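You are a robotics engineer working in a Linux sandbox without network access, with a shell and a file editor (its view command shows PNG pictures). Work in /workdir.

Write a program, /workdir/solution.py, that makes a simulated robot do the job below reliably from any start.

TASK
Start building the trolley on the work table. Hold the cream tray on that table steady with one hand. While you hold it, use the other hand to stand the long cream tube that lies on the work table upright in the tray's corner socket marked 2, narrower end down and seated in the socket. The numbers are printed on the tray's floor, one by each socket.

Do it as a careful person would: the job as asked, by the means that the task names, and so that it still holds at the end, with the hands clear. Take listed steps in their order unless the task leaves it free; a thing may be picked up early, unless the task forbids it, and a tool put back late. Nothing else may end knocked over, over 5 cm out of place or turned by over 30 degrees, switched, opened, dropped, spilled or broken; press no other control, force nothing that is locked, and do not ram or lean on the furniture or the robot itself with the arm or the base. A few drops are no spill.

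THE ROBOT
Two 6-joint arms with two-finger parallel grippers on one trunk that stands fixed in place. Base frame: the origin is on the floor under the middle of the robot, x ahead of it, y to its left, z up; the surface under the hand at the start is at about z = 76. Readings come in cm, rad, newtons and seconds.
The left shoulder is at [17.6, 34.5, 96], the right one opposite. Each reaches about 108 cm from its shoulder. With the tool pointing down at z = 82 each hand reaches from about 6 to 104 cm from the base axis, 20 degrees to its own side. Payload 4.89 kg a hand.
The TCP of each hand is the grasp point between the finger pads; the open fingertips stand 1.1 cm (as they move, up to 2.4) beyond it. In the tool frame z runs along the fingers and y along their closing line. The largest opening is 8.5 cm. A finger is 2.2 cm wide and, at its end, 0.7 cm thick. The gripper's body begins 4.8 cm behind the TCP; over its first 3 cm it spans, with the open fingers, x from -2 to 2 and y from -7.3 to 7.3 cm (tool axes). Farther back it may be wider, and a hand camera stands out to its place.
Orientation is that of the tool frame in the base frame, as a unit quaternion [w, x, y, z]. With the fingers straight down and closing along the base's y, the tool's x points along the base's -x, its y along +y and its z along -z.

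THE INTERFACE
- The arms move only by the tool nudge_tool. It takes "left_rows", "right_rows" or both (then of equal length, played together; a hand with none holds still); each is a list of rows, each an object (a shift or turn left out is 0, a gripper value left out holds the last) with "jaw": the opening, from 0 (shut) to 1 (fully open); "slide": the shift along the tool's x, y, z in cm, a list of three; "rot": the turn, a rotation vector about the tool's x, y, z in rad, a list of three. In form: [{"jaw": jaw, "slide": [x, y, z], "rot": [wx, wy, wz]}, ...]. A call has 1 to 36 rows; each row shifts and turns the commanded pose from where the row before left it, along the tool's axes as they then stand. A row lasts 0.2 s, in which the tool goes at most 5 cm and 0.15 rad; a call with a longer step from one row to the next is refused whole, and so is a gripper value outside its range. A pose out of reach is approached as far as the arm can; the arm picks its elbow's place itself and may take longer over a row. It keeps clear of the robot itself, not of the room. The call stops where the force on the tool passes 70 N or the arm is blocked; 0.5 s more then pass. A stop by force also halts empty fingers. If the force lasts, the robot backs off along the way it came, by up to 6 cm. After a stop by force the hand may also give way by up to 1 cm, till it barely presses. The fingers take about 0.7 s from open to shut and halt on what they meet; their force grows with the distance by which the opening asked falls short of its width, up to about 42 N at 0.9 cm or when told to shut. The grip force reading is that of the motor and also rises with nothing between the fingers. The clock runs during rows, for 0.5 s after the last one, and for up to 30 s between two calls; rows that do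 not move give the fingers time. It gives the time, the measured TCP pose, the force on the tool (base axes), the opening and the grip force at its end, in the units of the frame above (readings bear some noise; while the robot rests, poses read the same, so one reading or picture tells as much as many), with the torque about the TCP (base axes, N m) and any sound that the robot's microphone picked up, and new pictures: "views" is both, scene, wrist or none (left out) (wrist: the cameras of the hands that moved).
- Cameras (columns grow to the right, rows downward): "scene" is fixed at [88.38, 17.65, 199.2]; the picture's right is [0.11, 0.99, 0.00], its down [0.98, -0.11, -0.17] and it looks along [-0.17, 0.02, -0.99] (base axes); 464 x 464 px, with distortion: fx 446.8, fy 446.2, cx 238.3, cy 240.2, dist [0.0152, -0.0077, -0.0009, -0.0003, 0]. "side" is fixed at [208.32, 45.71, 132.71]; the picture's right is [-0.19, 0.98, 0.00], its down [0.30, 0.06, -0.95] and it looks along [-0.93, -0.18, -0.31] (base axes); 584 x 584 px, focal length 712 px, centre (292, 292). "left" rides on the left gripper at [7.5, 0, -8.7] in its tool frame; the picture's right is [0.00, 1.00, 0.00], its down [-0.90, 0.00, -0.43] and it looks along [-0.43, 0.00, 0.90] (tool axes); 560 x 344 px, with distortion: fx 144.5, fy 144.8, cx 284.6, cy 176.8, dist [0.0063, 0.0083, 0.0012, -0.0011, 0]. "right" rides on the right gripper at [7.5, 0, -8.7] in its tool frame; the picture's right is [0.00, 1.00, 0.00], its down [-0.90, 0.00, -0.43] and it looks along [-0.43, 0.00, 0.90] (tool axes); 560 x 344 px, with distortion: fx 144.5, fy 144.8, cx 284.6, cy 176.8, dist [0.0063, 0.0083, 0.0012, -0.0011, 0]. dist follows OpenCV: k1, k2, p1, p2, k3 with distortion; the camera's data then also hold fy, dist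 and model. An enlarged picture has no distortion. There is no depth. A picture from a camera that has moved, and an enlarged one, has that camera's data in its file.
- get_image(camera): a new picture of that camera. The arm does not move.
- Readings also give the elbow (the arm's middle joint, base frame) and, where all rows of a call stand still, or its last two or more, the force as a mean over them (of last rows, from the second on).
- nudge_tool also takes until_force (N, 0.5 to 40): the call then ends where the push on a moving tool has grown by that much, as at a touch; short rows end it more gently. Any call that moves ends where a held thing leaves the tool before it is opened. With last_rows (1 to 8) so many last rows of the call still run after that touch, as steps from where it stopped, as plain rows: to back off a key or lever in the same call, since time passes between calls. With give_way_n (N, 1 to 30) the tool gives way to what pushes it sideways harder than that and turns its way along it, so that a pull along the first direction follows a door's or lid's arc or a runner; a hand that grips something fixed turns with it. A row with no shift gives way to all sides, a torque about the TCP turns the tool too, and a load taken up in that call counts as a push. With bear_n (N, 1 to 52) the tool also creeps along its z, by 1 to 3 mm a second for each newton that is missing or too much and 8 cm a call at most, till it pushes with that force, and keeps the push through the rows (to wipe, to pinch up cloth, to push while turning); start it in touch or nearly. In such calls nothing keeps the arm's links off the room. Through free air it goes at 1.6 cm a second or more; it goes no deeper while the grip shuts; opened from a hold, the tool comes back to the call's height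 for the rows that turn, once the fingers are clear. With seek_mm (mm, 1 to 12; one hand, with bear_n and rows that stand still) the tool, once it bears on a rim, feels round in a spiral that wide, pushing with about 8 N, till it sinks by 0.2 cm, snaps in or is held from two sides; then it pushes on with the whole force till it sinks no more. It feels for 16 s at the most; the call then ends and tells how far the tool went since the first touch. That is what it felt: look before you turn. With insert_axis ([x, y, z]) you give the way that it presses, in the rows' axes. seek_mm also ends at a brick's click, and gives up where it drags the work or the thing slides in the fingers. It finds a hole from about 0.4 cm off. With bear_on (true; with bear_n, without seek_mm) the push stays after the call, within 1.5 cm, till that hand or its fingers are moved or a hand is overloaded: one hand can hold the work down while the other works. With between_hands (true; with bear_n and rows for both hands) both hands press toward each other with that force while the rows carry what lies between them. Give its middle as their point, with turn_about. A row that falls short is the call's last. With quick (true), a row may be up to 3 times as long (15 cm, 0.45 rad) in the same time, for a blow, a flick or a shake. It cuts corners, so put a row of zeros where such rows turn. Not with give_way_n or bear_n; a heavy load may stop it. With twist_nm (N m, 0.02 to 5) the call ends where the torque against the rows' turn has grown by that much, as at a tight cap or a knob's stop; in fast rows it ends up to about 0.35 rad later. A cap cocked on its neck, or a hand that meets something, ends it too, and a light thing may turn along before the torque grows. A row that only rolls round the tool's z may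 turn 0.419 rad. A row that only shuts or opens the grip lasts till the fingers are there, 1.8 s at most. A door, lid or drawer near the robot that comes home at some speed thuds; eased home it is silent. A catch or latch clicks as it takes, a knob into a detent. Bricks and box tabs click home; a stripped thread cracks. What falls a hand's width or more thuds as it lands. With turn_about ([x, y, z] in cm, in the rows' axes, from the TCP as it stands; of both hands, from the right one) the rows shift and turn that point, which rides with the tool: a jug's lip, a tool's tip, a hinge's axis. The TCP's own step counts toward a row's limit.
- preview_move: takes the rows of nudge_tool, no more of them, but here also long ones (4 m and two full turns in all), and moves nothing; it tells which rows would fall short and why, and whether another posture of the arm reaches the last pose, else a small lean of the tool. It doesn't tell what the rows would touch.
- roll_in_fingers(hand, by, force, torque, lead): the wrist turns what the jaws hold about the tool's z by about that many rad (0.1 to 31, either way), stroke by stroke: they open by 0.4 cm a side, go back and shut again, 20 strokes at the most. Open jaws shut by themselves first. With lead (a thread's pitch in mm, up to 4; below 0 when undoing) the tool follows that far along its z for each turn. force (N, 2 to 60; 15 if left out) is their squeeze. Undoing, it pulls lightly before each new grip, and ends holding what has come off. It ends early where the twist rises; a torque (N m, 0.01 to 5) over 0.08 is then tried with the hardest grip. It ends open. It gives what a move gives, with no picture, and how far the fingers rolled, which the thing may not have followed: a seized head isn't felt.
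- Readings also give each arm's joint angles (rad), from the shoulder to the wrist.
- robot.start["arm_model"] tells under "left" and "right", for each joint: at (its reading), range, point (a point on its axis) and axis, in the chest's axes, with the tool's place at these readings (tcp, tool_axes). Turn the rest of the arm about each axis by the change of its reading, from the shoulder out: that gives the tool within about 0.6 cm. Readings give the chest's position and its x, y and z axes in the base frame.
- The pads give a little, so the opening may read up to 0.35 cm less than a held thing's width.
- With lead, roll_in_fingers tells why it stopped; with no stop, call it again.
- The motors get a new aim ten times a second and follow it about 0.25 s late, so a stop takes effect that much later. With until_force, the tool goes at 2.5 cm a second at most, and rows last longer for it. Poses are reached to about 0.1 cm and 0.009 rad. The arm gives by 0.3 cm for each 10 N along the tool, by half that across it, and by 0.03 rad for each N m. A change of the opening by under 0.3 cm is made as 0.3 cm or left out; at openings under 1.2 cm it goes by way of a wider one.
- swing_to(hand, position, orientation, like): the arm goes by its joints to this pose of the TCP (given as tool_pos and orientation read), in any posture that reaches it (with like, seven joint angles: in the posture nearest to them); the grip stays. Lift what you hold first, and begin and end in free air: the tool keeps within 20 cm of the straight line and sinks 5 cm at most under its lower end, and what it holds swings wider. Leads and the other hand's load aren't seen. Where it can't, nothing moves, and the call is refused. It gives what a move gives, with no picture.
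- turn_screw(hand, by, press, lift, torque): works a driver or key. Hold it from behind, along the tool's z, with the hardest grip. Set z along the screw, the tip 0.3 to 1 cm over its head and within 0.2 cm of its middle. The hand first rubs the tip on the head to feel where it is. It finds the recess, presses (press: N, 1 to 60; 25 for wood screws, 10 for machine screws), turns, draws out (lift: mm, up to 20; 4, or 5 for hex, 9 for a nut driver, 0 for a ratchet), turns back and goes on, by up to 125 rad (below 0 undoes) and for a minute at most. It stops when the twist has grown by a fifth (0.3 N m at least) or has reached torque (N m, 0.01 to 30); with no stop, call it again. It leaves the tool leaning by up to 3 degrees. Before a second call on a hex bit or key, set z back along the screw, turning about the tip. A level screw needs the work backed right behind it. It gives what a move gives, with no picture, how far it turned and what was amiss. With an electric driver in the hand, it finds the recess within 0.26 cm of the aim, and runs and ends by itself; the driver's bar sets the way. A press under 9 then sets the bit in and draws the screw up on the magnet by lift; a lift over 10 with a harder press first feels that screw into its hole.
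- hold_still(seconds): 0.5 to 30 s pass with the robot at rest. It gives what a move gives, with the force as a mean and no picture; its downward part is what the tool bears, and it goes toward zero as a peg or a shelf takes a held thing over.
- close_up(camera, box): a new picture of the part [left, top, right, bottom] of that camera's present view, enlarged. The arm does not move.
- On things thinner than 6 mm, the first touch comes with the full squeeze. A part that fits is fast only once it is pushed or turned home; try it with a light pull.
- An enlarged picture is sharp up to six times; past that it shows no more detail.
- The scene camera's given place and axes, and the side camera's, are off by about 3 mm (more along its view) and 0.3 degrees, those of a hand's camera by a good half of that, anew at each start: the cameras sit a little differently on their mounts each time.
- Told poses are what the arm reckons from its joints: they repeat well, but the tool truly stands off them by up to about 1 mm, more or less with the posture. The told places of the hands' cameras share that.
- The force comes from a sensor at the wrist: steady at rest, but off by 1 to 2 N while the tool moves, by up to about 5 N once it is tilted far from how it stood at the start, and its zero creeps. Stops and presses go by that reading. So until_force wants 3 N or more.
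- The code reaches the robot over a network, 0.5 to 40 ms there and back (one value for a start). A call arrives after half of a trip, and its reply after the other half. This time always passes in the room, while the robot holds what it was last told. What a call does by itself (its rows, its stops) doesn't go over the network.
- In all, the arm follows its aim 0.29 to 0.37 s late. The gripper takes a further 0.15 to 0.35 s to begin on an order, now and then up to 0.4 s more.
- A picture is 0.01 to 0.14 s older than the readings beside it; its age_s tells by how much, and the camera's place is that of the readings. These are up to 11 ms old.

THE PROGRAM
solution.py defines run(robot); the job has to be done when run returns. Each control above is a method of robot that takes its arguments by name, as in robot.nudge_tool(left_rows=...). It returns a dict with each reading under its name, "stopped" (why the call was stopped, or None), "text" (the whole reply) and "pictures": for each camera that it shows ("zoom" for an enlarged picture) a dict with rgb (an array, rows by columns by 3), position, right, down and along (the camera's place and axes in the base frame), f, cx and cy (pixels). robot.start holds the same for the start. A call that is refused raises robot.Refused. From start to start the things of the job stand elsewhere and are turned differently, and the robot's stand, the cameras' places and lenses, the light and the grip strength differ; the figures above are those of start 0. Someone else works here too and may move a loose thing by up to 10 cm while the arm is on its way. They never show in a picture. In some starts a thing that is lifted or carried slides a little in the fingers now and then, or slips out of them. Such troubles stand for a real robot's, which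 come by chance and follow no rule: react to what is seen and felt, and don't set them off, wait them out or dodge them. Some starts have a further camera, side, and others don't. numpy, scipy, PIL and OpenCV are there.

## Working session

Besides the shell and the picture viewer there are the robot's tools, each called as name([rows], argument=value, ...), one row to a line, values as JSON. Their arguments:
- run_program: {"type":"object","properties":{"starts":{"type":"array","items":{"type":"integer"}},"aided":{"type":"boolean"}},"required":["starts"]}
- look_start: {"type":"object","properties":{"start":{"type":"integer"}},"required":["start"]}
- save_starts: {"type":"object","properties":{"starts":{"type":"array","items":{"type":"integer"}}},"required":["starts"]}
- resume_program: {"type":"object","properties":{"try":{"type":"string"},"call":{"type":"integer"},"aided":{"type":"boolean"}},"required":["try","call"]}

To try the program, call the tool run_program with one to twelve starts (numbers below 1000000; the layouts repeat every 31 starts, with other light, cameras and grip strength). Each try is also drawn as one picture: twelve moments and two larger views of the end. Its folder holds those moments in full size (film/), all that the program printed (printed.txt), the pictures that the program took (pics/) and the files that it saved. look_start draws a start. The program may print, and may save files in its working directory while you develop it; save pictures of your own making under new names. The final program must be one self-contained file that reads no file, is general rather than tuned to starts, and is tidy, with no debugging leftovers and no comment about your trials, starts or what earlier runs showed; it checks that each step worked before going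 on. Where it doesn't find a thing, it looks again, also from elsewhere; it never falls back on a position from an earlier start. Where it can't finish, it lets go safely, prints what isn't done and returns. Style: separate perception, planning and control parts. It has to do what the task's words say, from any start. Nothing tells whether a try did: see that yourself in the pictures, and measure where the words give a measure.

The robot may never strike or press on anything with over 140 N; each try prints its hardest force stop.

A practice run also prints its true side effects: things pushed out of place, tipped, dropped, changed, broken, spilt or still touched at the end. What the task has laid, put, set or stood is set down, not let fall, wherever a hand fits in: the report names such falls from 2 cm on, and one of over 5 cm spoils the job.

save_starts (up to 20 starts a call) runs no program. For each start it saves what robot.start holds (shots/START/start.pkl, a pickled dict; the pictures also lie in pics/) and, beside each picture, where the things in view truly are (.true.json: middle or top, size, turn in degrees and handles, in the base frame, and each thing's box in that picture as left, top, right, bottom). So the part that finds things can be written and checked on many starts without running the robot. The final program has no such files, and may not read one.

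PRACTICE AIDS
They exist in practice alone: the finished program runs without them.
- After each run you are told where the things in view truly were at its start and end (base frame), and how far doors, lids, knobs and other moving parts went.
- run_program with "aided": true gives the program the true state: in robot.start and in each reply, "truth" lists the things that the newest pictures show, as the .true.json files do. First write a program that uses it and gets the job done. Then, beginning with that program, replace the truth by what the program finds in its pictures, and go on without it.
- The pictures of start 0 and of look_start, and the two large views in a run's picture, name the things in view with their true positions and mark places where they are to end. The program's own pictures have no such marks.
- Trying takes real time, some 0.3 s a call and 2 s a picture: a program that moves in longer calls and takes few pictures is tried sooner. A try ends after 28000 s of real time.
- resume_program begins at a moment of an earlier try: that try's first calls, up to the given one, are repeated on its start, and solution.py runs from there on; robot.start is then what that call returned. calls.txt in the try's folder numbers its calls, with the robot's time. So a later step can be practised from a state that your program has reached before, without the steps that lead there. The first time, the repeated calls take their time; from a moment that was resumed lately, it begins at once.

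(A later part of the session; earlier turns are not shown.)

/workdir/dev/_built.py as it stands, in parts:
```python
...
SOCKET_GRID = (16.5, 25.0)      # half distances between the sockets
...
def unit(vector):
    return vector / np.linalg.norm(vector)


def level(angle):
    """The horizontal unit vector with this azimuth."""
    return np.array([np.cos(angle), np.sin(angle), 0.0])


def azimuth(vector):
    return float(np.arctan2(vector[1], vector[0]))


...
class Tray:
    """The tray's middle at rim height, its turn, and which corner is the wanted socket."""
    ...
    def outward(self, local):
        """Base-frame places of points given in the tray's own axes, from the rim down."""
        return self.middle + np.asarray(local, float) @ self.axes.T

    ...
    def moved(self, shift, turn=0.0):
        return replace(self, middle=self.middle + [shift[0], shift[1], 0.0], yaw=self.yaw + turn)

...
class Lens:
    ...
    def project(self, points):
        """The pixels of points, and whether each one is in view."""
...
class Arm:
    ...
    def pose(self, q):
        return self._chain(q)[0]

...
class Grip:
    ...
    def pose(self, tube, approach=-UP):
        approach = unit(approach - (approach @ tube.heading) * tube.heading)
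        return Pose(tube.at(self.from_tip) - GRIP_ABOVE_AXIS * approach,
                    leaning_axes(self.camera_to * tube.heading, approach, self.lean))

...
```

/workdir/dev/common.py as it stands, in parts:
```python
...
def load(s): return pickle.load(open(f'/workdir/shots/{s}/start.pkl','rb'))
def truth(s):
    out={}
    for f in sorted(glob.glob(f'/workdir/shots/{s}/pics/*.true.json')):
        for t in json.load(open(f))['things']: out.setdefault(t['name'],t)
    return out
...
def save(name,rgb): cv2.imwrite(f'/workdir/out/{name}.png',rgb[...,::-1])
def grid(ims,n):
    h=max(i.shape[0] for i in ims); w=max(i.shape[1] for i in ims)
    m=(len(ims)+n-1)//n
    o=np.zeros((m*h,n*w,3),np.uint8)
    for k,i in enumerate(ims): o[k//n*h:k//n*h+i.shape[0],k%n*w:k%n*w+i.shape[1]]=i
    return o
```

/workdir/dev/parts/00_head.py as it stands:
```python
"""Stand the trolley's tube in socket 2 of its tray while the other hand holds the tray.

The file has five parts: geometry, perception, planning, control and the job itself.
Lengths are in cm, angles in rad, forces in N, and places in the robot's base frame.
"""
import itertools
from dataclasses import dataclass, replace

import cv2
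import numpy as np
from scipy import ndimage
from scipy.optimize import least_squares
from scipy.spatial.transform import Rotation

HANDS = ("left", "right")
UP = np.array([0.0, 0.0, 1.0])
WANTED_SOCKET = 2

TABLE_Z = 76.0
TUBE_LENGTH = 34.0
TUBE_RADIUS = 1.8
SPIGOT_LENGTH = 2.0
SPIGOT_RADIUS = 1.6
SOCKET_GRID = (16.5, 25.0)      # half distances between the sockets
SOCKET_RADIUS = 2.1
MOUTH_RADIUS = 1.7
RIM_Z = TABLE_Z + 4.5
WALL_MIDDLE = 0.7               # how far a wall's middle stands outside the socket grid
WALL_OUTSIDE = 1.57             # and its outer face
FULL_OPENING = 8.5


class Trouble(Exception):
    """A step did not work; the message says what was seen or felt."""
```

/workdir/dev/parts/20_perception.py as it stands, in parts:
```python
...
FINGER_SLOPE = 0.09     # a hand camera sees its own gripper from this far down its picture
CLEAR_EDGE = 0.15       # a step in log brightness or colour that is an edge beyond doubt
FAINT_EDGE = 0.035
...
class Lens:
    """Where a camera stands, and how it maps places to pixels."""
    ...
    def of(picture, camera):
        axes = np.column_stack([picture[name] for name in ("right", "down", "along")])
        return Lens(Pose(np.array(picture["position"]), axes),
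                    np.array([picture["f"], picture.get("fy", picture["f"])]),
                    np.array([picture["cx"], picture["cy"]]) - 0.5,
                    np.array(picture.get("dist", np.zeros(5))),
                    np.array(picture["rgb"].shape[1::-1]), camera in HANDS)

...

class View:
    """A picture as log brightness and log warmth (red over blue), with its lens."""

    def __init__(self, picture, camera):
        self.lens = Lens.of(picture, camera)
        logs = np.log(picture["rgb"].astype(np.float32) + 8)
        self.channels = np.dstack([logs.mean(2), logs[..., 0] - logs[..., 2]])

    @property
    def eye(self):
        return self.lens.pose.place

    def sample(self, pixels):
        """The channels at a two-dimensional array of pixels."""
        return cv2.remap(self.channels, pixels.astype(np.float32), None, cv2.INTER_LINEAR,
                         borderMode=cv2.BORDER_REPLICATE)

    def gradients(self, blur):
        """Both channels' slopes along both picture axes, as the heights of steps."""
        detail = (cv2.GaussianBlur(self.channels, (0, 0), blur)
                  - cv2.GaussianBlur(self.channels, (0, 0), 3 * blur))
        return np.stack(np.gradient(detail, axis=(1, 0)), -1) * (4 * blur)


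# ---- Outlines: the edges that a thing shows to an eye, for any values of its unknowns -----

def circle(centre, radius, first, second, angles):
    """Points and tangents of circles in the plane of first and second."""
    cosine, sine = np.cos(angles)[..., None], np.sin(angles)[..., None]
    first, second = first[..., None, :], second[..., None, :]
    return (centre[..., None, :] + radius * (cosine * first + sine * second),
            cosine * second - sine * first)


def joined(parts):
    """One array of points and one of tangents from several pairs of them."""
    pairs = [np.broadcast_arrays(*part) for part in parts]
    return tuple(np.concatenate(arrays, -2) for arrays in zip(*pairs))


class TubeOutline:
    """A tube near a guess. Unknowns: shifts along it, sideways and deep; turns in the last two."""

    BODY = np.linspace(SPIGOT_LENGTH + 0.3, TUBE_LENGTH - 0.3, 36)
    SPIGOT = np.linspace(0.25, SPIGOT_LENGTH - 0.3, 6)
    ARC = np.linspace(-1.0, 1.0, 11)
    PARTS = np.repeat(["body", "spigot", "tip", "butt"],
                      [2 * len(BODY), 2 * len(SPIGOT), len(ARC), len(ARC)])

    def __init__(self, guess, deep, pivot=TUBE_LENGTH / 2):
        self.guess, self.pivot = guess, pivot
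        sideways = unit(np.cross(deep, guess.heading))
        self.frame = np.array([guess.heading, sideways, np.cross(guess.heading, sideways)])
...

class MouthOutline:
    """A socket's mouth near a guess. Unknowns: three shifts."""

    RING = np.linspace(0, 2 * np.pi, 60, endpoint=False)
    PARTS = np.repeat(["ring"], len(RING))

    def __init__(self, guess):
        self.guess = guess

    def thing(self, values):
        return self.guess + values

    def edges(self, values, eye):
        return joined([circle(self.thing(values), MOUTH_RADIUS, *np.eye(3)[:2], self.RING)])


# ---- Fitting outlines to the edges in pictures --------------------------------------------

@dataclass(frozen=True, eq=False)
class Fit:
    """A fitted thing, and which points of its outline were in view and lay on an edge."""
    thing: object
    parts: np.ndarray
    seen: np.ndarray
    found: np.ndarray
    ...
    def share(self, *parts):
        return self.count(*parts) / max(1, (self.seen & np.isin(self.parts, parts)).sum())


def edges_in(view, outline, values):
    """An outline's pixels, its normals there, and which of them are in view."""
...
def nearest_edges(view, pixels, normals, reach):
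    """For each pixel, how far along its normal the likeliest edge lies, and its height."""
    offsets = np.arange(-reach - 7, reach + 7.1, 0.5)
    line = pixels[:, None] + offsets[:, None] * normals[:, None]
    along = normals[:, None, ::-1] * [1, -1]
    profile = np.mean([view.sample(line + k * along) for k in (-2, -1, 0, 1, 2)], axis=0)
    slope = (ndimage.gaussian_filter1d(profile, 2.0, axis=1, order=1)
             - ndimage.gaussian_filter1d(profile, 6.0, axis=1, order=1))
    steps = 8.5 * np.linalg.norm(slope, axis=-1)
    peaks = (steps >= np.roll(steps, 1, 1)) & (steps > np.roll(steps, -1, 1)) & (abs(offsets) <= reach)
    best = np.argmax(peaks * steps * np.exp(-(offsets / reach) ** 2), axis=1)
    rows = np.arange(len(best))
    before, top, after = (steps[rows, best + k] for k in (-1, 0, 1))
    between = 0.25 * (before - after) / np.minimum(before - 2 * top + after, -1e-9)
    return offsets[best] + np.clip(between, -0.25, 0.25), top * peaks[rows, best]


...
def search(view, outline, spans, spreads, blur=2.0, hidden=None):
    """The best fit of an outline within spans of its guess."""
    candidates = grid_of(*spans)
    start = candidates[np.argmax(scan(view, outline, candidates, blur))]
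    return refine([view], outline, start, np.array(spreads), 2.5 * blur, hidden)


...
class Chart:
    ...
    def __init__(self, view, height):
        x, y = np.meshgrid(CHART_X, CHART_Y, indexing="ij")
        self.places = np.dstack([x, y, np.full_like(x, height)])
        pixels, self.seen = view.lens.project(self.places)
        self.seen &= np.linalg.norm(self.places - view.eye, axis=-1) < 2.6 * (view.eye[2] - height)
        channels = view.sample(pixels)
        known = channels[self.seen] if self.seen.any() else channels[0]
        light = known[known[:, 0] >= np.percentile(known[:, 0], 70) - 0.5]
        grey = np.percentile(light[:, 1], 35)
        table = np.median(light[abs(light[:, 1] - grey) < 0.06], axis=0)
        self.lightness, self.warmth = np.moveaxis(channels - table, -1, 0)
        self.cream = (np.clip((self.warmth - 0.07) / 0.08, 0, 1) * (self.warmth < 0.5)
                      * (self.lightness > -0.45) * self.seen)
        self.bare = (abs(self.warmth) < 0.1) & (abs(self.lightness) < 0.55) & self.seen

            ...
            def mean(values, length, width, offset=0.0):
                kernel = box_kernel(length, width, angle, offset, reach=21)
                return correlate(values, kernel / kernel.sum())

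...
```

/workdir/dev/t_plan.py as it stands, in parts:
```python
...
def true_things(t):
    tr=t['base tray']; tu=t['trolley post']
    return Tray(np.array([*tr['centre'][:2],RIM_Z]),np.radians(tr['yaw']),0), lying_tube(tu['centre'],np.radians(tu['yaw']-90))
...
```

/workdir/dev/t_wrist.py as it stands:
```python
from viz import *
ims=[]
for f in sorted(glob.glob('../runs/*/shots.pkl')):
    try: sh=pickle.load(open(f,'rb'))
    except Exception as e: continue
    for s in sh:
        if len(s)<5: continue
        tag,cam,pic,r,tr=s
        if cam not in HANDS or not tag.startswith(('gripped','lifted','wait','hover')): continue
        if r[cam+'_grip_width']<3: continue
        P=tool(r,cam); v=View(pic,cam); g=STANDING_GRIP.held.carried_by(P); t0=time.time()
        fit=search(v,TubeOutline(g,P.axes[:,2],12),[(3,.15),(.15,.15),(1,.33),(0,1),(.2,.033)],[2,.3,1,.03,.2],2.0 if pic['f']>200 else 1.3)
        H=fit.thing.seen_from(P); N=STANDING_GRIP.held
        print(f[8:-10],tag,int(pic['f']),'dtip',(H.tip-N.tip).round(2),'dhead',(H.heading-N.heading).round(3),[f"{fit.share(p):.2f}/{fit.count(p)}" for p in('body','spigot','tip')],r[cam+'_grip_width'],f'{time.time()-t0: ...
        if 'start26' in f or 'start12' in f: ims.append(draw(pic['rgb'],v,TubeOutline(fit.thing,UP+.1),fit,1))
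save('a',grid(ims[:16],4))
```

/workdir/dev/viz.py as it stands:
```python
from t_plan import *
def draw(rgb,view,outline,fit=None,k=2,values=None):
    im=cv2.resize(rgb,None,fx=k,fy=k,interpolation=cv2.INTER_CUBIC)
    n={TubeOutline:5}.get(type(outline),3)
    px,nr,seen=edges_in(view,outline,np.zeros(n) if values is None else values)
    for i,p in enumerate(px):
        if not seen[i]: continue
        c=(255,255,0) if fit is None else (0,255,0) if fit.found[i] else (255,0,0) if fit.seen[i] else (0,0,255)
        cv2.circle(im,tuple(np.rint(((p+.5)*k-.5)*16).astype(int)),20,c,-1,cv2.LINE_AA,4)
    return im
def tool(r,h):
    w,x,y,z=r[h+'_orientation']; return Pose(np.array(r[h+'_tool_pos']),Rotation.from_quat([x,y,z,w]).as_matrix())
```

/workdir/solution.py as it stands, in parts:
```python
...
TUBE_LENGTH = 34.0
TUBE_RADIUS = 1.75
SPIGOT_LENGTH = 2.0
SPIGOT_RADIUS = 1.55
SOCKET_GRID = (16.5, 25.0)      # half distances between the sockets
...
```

View /workdir/out/a.png

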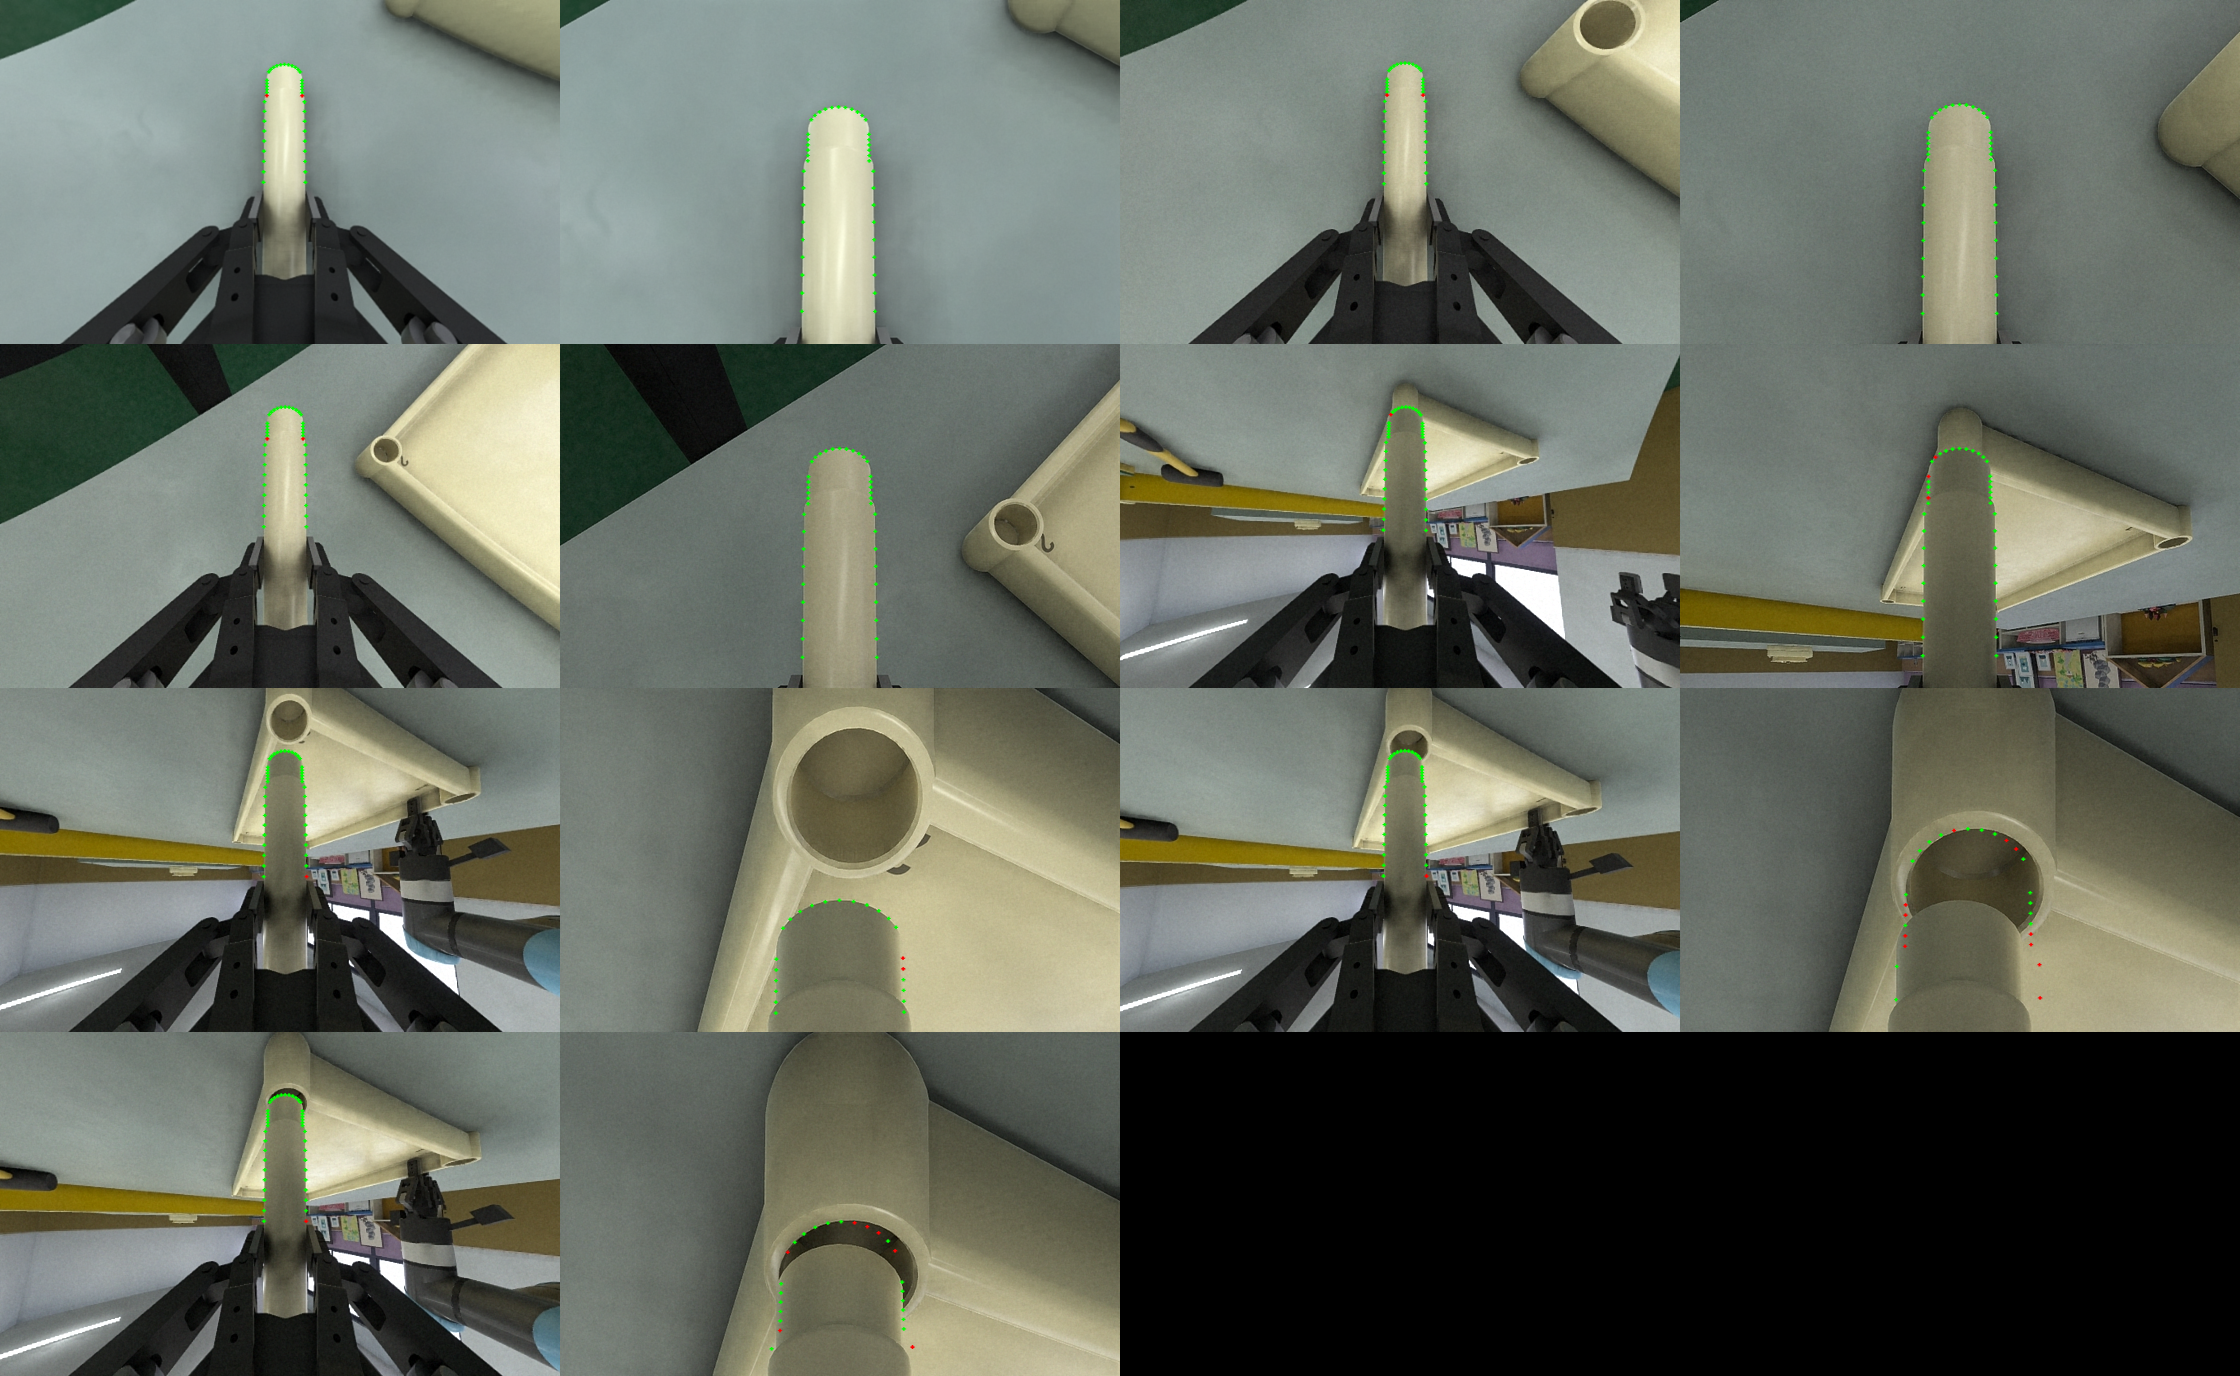

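```bash
cd /workdir/dev; python - <<'E'
from viz import *
sh=pickle.load(open('../runs/006_start26/shots.pkl','rb'))
a=sh[16][2]['rgb'][0:344,190:400]; b=sh[18][2]['rgb'][60:344,190:400]
def e(a): 
    a=a.astype(np.float32); a=(a-a.min())/(a.max()-a.min())*255
    return cv2.resize(a.astype(np.uint8),None,fx=4,fy=4,interpolation=cv2.INTER_CUBIC)
save('a',grid([e(a),e(b)],2))
E
```

```text
(no output)
```

View /workdir/out/a.png

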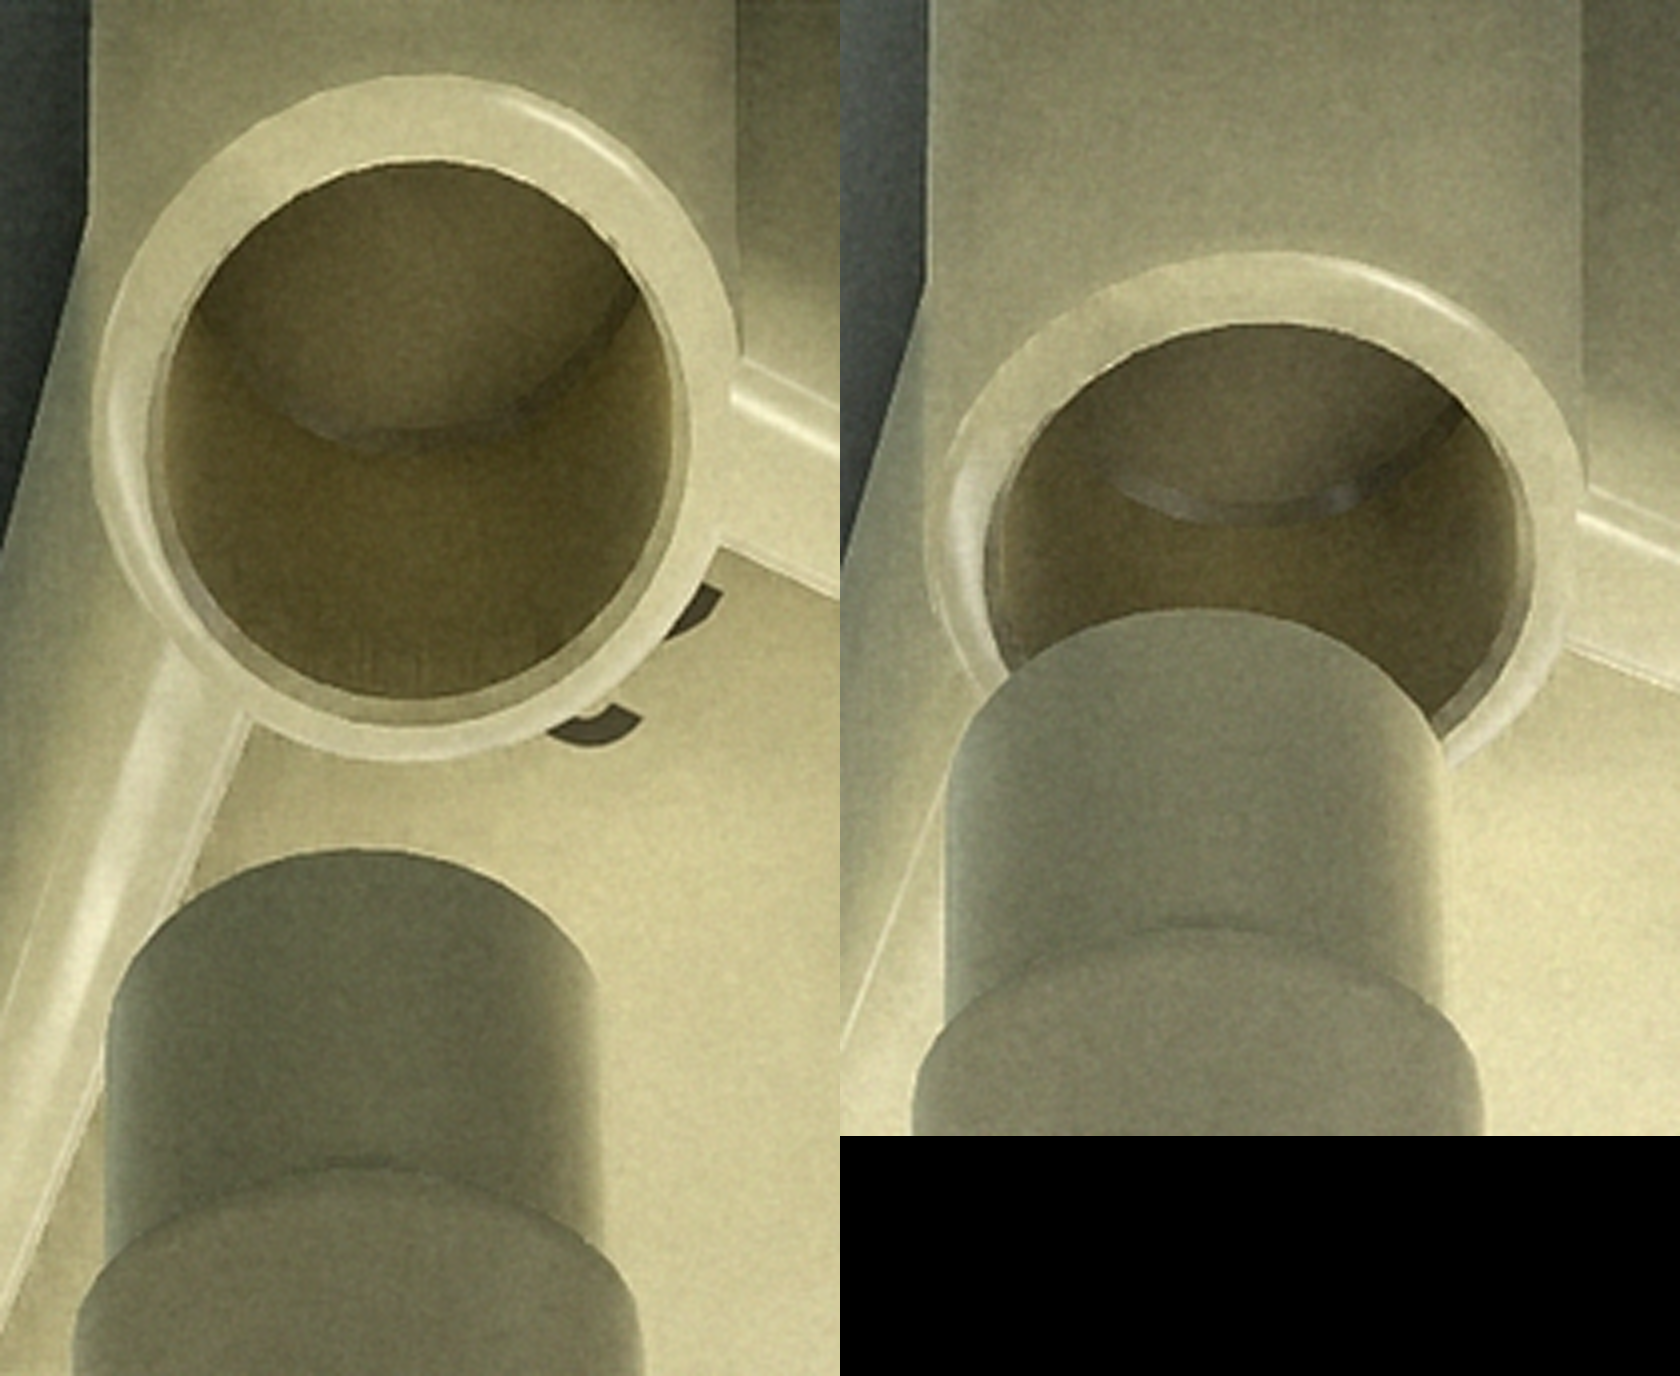

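```bash
cd /workdir/dev; python - <<'E'
p='parts/00_head.py'; s=open(p).read()
s=s.replace("TUBE_RADIUS = 1.8","TUBE_RADIUS = 1.75").replace("SPIGOT_RADIUS = 1.6","SPIGOT_RADIUS = 1.55").replace("MOUTH_RADIUS = 1.7\n","MOUTH_RADIUS = 1.7\nCHAMFER = 0.1\n")
open(p,'w').write(s)
p='parts/20_perception.py'; s=open(p).read()
a=s.index('class View:'); b=s.index('# ---- Outlines')
s=s[:a]+'''class View:
    """A picture as brightness and warmth (red less blue), with its lens."""

    def __init__(self, picture, camera):
        self.lens = Lens.of(picture, camera)
        rgb = picture["rgb"].astype(np.float32)
        self.channels = np.dstack([rgb.mean(2) + 8, rgb[..., 0] - rgb[..., 2]])

    @property
    def eye(self):
        return self.lens.pose.place

    def sample(self, pixels):
        """The channels at a two-dimensional array of pixels."""
        return cv2.remap(self.channels, pixels.astype(np.float32), None, cv2.INTER_LINEAR,
                         borderMode=cv2.BORDER_REPLICATE)

    def gradients(self, blur):
        """Both channels' slopes along both picture axes, as steps relative to the brightness."""
        wide = cv2.GaussianBlur(self.channels, (0, 0), 3 * blur)
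        detail = cv2.GaussianBlur(self.channels, (0, 0), blur) - wide
        return np.stack(np.gradient(detail, axis=(1, 0)), -1) * 4 * blur / wide[..., :1, None]


'''+s[b:]
s=s.replace("steps = 8.5 * np.linalg.norm(slope, axis=-1)","steps = 8.5 * np.linalg.norm(slope, axis=-1) / profile[..., 0].mean(1, keepdims=True)")
s=s.replace("""        channels = view.sample(pixels)
        known""","""        brightness, warmth = np.moveaxis(view.sample(pixels), -1, 0)
        channels = np.dstack([np.log(brightness), warmth / brightness])
        known""")
s=s.replace("SPIGOT = np.linspace(0.25, SPIGOT_LENGTH - 0.3, 6)","SPIGOT = np.linspace(0.25, SPIGOT_LENGTH - 0.6, 6)")
s=s.replace("a step in log brightness or colour","a relative step in brightness or colour")
a=s.index('class MouthOutline:'); b=s.index('# ---- Fitting')
s=s[:a]+'''class MouthOutline:
    """A socket's chamfered mouth near a guess. Unknowns: shifts across and along the sight line."""

    RING = np.linspace(0, 2 * np.pi, 60, endpoint=False)
    FAR_SIDE = np.linspace(-1.5, 1.5, 30)
    PARTS = np.repeat(["ring", "bore"], [len(RING), len(FAR_SIDE)])

    def __init__(self, guess, eye):
        self.guess = guess
        self.away = level(azimuth(guess - eye))
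        self.sideways = np.cross(UP, self.away)
        self.frame = np.array([self.away, self.sideways, unit(guess - eye)])

    def thing(self, values):
        return self.guess + values @ self.frame

    def edges(self, values, eye):
        centre = self.thing(values)
        return joined([circle(centre, MOUTH_RADIUS, self.away, self.sideways, self.RING),
                       circle(centre - CHAMFER * UP, MOUTH_RADIUS - CHAMFER, self.away,
                              self.sideways, self.FAR_SIDE)])


'''+s[b:]
open(p,'w').write(s)
E
sed -i "s/if cam not in HANDS or/if cam not in HANDS or '005_' in f or/" t_wrist.py; python t_wrist.py | tail -n +5
cat > t_ring.py <<'E'
from viz import *
sh=pickle.load(open('../runs/006_start26/shots.pkl','rb')); ims=[]
for i in (16,18,20,15):
    tag,cam,pic,r,tr=sh[i]; v=View(pic,cam)
    g=np.array([t for t in tr if 'socket' in t['name']][0]['top'])+[0,0,2]; o=MouthOutline(g,v.eye); t0=time.time()
    fit=search(v,o,[(1,.05),(1,.05),(.6,.3)],[1,1,.5],1.5)
    print(tag,g,(fit.thing-g).round(3),fit.share('ring'),fit.share('bore'),time.time()-t0,v.eye)
    im=draw(pic['rgb'],v,MouthOutline(fit.thing,v.eye),fit,4); ims.append(im[:1000,760:1600])
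    px,nr,seen=edges_in(v,MouthOutline(fit.thing,v.eye),np.zeros(3)); print(nearest_edges(v,px,nr,2.0)[0].round(1))
save('a',grid(ims[:2],2))
E
python t_ring.py
```

```text
004_start24 gripped 144 dtip [ 0.27  0.13 -0.23] dhead [ 0.002  0.002 -0.003] ['1.00/18', '1.00/12', '1.00/11'] 3.44 0.3
004_start24 gripped 253 dtip [ 0.28  0.13 -0.21] dhead [ 0.004  0.003 -0.007] ['1.00/18', '1.00/12', '1.00/11'] 3.44 0.3
004_start24 lifted 144 dtip [ 0.29  0.17 -0.22] dhead [ 0.005  0.003 -0.009] ['1.00/18', '1.00/12', '1.00/11'] 3.44 0.3
004_start24 lifted 253 dtip [ 0.3   0.17 -0.19] dhead [ 0.005  0.003 -0.01 ] ['1.00/18', '1.00/12', '1.00/11'] 3.44 0.3
006_start12 gripped 144 dtip [-0.08 -0.09 -0.17] dhead [ 0.004  0.001 -0.007] ['1.00/18', '1.00/12', '1.00/11'] 3.45 0.3
006_start12 gripped 253 dtip [-0.07 -0.1  -0.12] dhead [ 0.001  0.    -0.002] ['1.00/18', '1.00/12', '1.00/11'] 3.45 0.3
006_start20 gripped 144 dtip [-0.05  0.22  0.04] dhead [ 0.     0.001 -0.001] ['1.00/18', '1.00/12', '1.00/11'] 3.43 0.3
006_start20 gripped 253 dtip [-0.02  0.2   0.12] dhead [-0.003  0.     0.006] ['1.00/18', '1.00/12', '1.00/11'] 3.43 0.3
006_start26 gripped 144 dtip [-0.05 -0.07 -0.47] dhead [ 0.009 -0.    -0.015] ['1.00/18', '1.00/12', '1.00/11'] 3.44 0.3
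006_start26 gripped 253 dtip [-0.04 -0.08 -0.42] dhead [ 0.007 -0.001 -0.012] ['1.00/18', '1.00/12', '1.00/11'] 3.44 0.3
006_start26 lifted 144 dtip [-0.06 -0.01 -0.37] dhead [ 0.002  0.001 -0.004] ['1.00/18', '1.00/12', '1.00/11'] 3.44 0.3
006_start26 lifted 253 dtip [-0.06 -0.02 -0.42] dhead [ 0.006  0.    -0.011] ['1.00/18', '1.00/12', '1.00/11'] 3.44 0.3
006_start26 wait 144 dtip [0.04 0.08 0.44] dhead [-0.035  0.009  0.056] ['1.00/18', '1.00/12', '0.91/10'] 3.44 0.3
006_start26 wait 253 dtip [-0.06  0.   -0.4 ] dhead [ 0.006 -0.002 -0.011] ['1.00/18', '0.83/10', '0.91/10'] 3.44 0.3
006_start26 hover4 144 dtip [ 0.03 -0.04  0.09] dhead [-0.019 -0.003  0.031] ['1.00/18', '1.00/12', '1.00/11'] 3.44 0.3
006_start26 hover4 515 dtip [ 0.06 -0.07 -0.11] dhead [ 0.013 -0.01  -0.024] ['0.00/0', '1.00/12', '0.82/9'] 3.44 0.3
006_start26 hover1.5 144 dtip [ 0.03 -0.02  0.11] dhead [-0.021 -0.002  0.035] ['0.94/17', '1.00/12', '1.00/11'] 3.44 0.3
006_start26 hover1.5 515 dtip [1.41 0.24 0.88] dhead [-0.065  0.015  0.098] ['0.17/1', '0.58/7', '0.73/8'] 3.44 0.3
006_start26 hover0.5 144 dtip [0.05 0.02 0.09] dhead [-0.018  0.003  0.03 ] ['1.00/18', '1.00/12', '1.00/11'] 3.44 0.3
006_start26 hover0.5 515 dtip [0.59 0.06 0.37] dhead [ 0.012  0.006 -0.022] ['1.00/2', '1.00/12', '0.45/5'] 3.44 0.3
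hover4 [62.5 11.3 80.5] [-0.302 -0.197  0.31 ] 0.9166666666666666 1.0 0.17531490325927734 [52.68  3.72 94.4 ]
[ 0.2 -0.   0.1 -0.1 -0.1 -0.  -0.1 -0.1 -0.2 -0.1 -0.3 -0.3 -0.3 -0.3
 -0.4 -0.4 -0.7 -0.7 -0.7 -0.9 -0.9  2.   1.7  1.   0.9  0.6  0.1  0.2
 -0.1 -0.3 -0.  -0.2 -0.1  0.2  0.   0.5  0.7  0.9  1.5  1.8  2.2  0.6
 -0.7 -0.7 -1.  -0.7 -0.7 -0.8 -0.9 -0.8 -0.6 -0.6 -0.3 -0.3 -0.2 -0.
  0.  -0.1 -0.   0.   0.  -0.  -0.1 -0.   0.1  0.   0.3  0.2  0.2  0.2
  0.1  0.4  0.2  0.4  0.5  0.4  0.4  0.3  0.4  0.4  0.4  0.3  0.2  0.3
  0.1  0.1 -0.   0.  -0.1 -0.1]
hover1.5 [62.5 11.3 80.5] [-0.363 -0.228  0.37 ] 0.6666666666666666 0.3333333333333333 0.17455601692199707 [52.66  3.72 91.98]
[-2.   1.4 -1.7  0.7  0.8 -0.7  0.7  0.4  0.1  0.   0.  -0.1 -0.  -0.1
 -0.2 -0.2 -0.5 -0.5 -0.5 -0.4 -0.3  1.9  1.4  1.   0.6  0.2  0.  -0.1
 -0.3 -0.4 -0.2 -0.3 -0.2  0.1  0.2  0.7  0.8  1.   1.1  2.   0.2 -0.4
 -0.1 -0.2 -0.2 -0.1  0.1  0.   0.1  0.8 -1.1  0.4  0.4 -0.5  1.2 -0.9
  1.   1.1  0.9 -8.8 -1.9 -0.  -1.8  0.2  1.1  1.4  0.6  2.1 -9.2 -0.5
  0.  -0.7 -0.9 -1.  -0.1 -1.4  0.8  1.4 -1.2 -0.  -1.5  1.5  1.7  0.4
  0.3  0.4 -0.2  0.2  0.4  0.6]
hover0.5 [62.5 11.3 80.5] [-0.384 -0.245  0.357] 0.6666666666666666 0.4 0.17178773880004883 [52.65  3.86 90.94]
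[ 0.2  1.7  0.3  0.8 -0.4 -1.1 -1.4 -0.7 -1.   1.4 -0.2  0.1  0.1 -0.1
 -0.1 -0.  -0.2 -0.1 -0.4 -0.3 -0.3  1.6  0.8  0.7  0.2  0.1 -0.3 -0.1
 -0.2 -0.2  0.  -0.2 -0.1 -0.   0.   0.3  0.5  0.5  0.2 -0.   0.1 -0.2
 -0.1 -0.1 -0.7 -1.2 -0.3 -1.9 -0.8  1.   1.5  1.5 -0.2  1.1 -1.1  1.
 -1.5 -1.9 -0.4  0.6  0.9  1.3 -0.9 -0.1 -2.1 -0.3 -1.6 -0.5  0.   0.9
 -0.8 -1.9  0.1  1.   1.1  0.6 -1.2 -0.3 -0.2 -0.7 -0.4  1.1 -1.6  0.7
 -1.8 -0.9  0.1  0.5  0.4  0.4]
hover4 [62.5 11.3 80.5] [-0.131 -0.075  0.054] 0.9833333333333333 0.6 0.16926789283752441 [52.68  3.72 94.4 ]
[ 0.1  0.  -0.   0.1  0.2  0.2 -0.   0.3  0.5  0.7  0.7  0.8  0.8  0.7
  0.6  0.6  0.7  0.6  0.3  0.2  0.1 -0.  -0.1 -0.1 -0.1 -0.2 -0.2 -0.2
 -0.2 -0.2 -0.2 -0.1 -0.  -0.1 -0.   0.1  0.1  0.1  0.2  0.3  0.3  0.2
  0.1 -0.  -0.1 -0.   0.1  0.3  0.7  0.9  1.   1.2  1.3  1.2  1.   1.
  0.9  0.4  0.1  0.1 -1.3 -1.2 -1.  -0.7 -0.6 -0.5 -0.4 -0.4 -0.6 -0.8
 -0.7 -1.1 -1.5 -1.8 -1.8 -1.8 -1.8 -1.8 -1.6 -1.5 -1.8 -1.5 -1.2 -0.9
 -0.9 -0.7 -0.7 -0.6 -0.7 -0.6]
```

View /workdir/out/a.png

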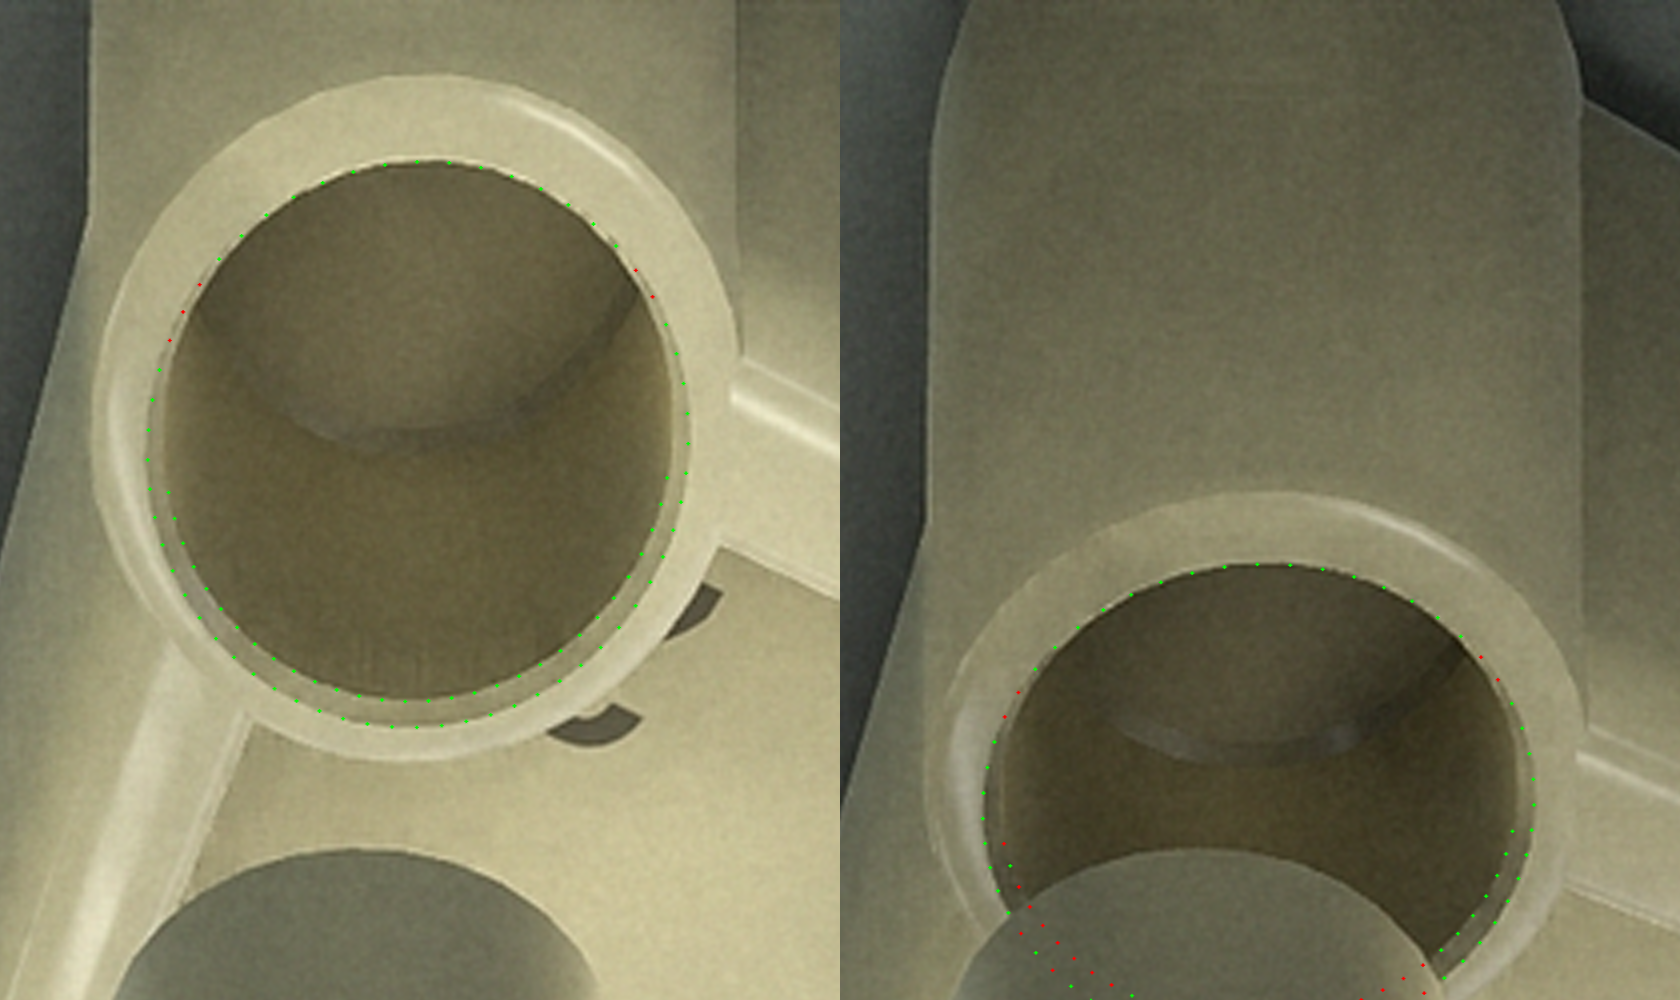

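```bash
cd /workdir/dev; cat > t_dig.py <<'E'
from viz import *
def pic(path):
    d=json.load(open(path+'.json')); d={k:np.array(v) if isinstance(v,list) else v for k,v in d.items()}; d['rgb']=cv2.imread(path+'.png')[...,::-1].copy(); return d
if __name__=='__main__':
  tray,tube=true_things(truth(0)); tray=tray.moved([-.03,-.22],.003); ims=[]
  for f in sorted(glob.glob('../runs/003_start0/pics/*zoom.png')):
    p=pic(f[:-4]); v=View(p,'scene')
    if p['position'][2]<190: continue
    for k,sg in enumerate(Tray.CORNER_SIGNS):
        c=sg*(np.array(SOCKET_GRID)-[2.1,3.3])
        xs=np.arange(-2.5,2.5,1/80); X,Y=np.meshgrid(xs,-xs)
        px,seen=v.lens.project(tray.outward(np.dstack([X+c[0],Y+c[1],0*X-4.2])))
        if seen.mean()>.9:
            im=cv2.remap(p['rgb'],px.astype(np.float32),None,cv2.INTER_CUBIC)
            for j in range(0,400,40): im[j,::4]=255; im[::4,j]=255
            ims.append(im); print(f,k,p['f'])
  save('a',grid(ims[:8],4))
E
python t_dig.py
```

```text
../runs/003_start0/pics/003_zoom.png 0 4322.2
../runs/003_start0/pics/005_zoom.png 3 4314.7
../runs/003_start0/pics/013_zoom.png 0 447.7
../runs/003_start0/pics/013_zoom.png 1 447.7
../runs/003_start0/pics/013_zoom.png 2 447.7
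../runs/003_start0/pics/013_zoom.png 3 447.7
```

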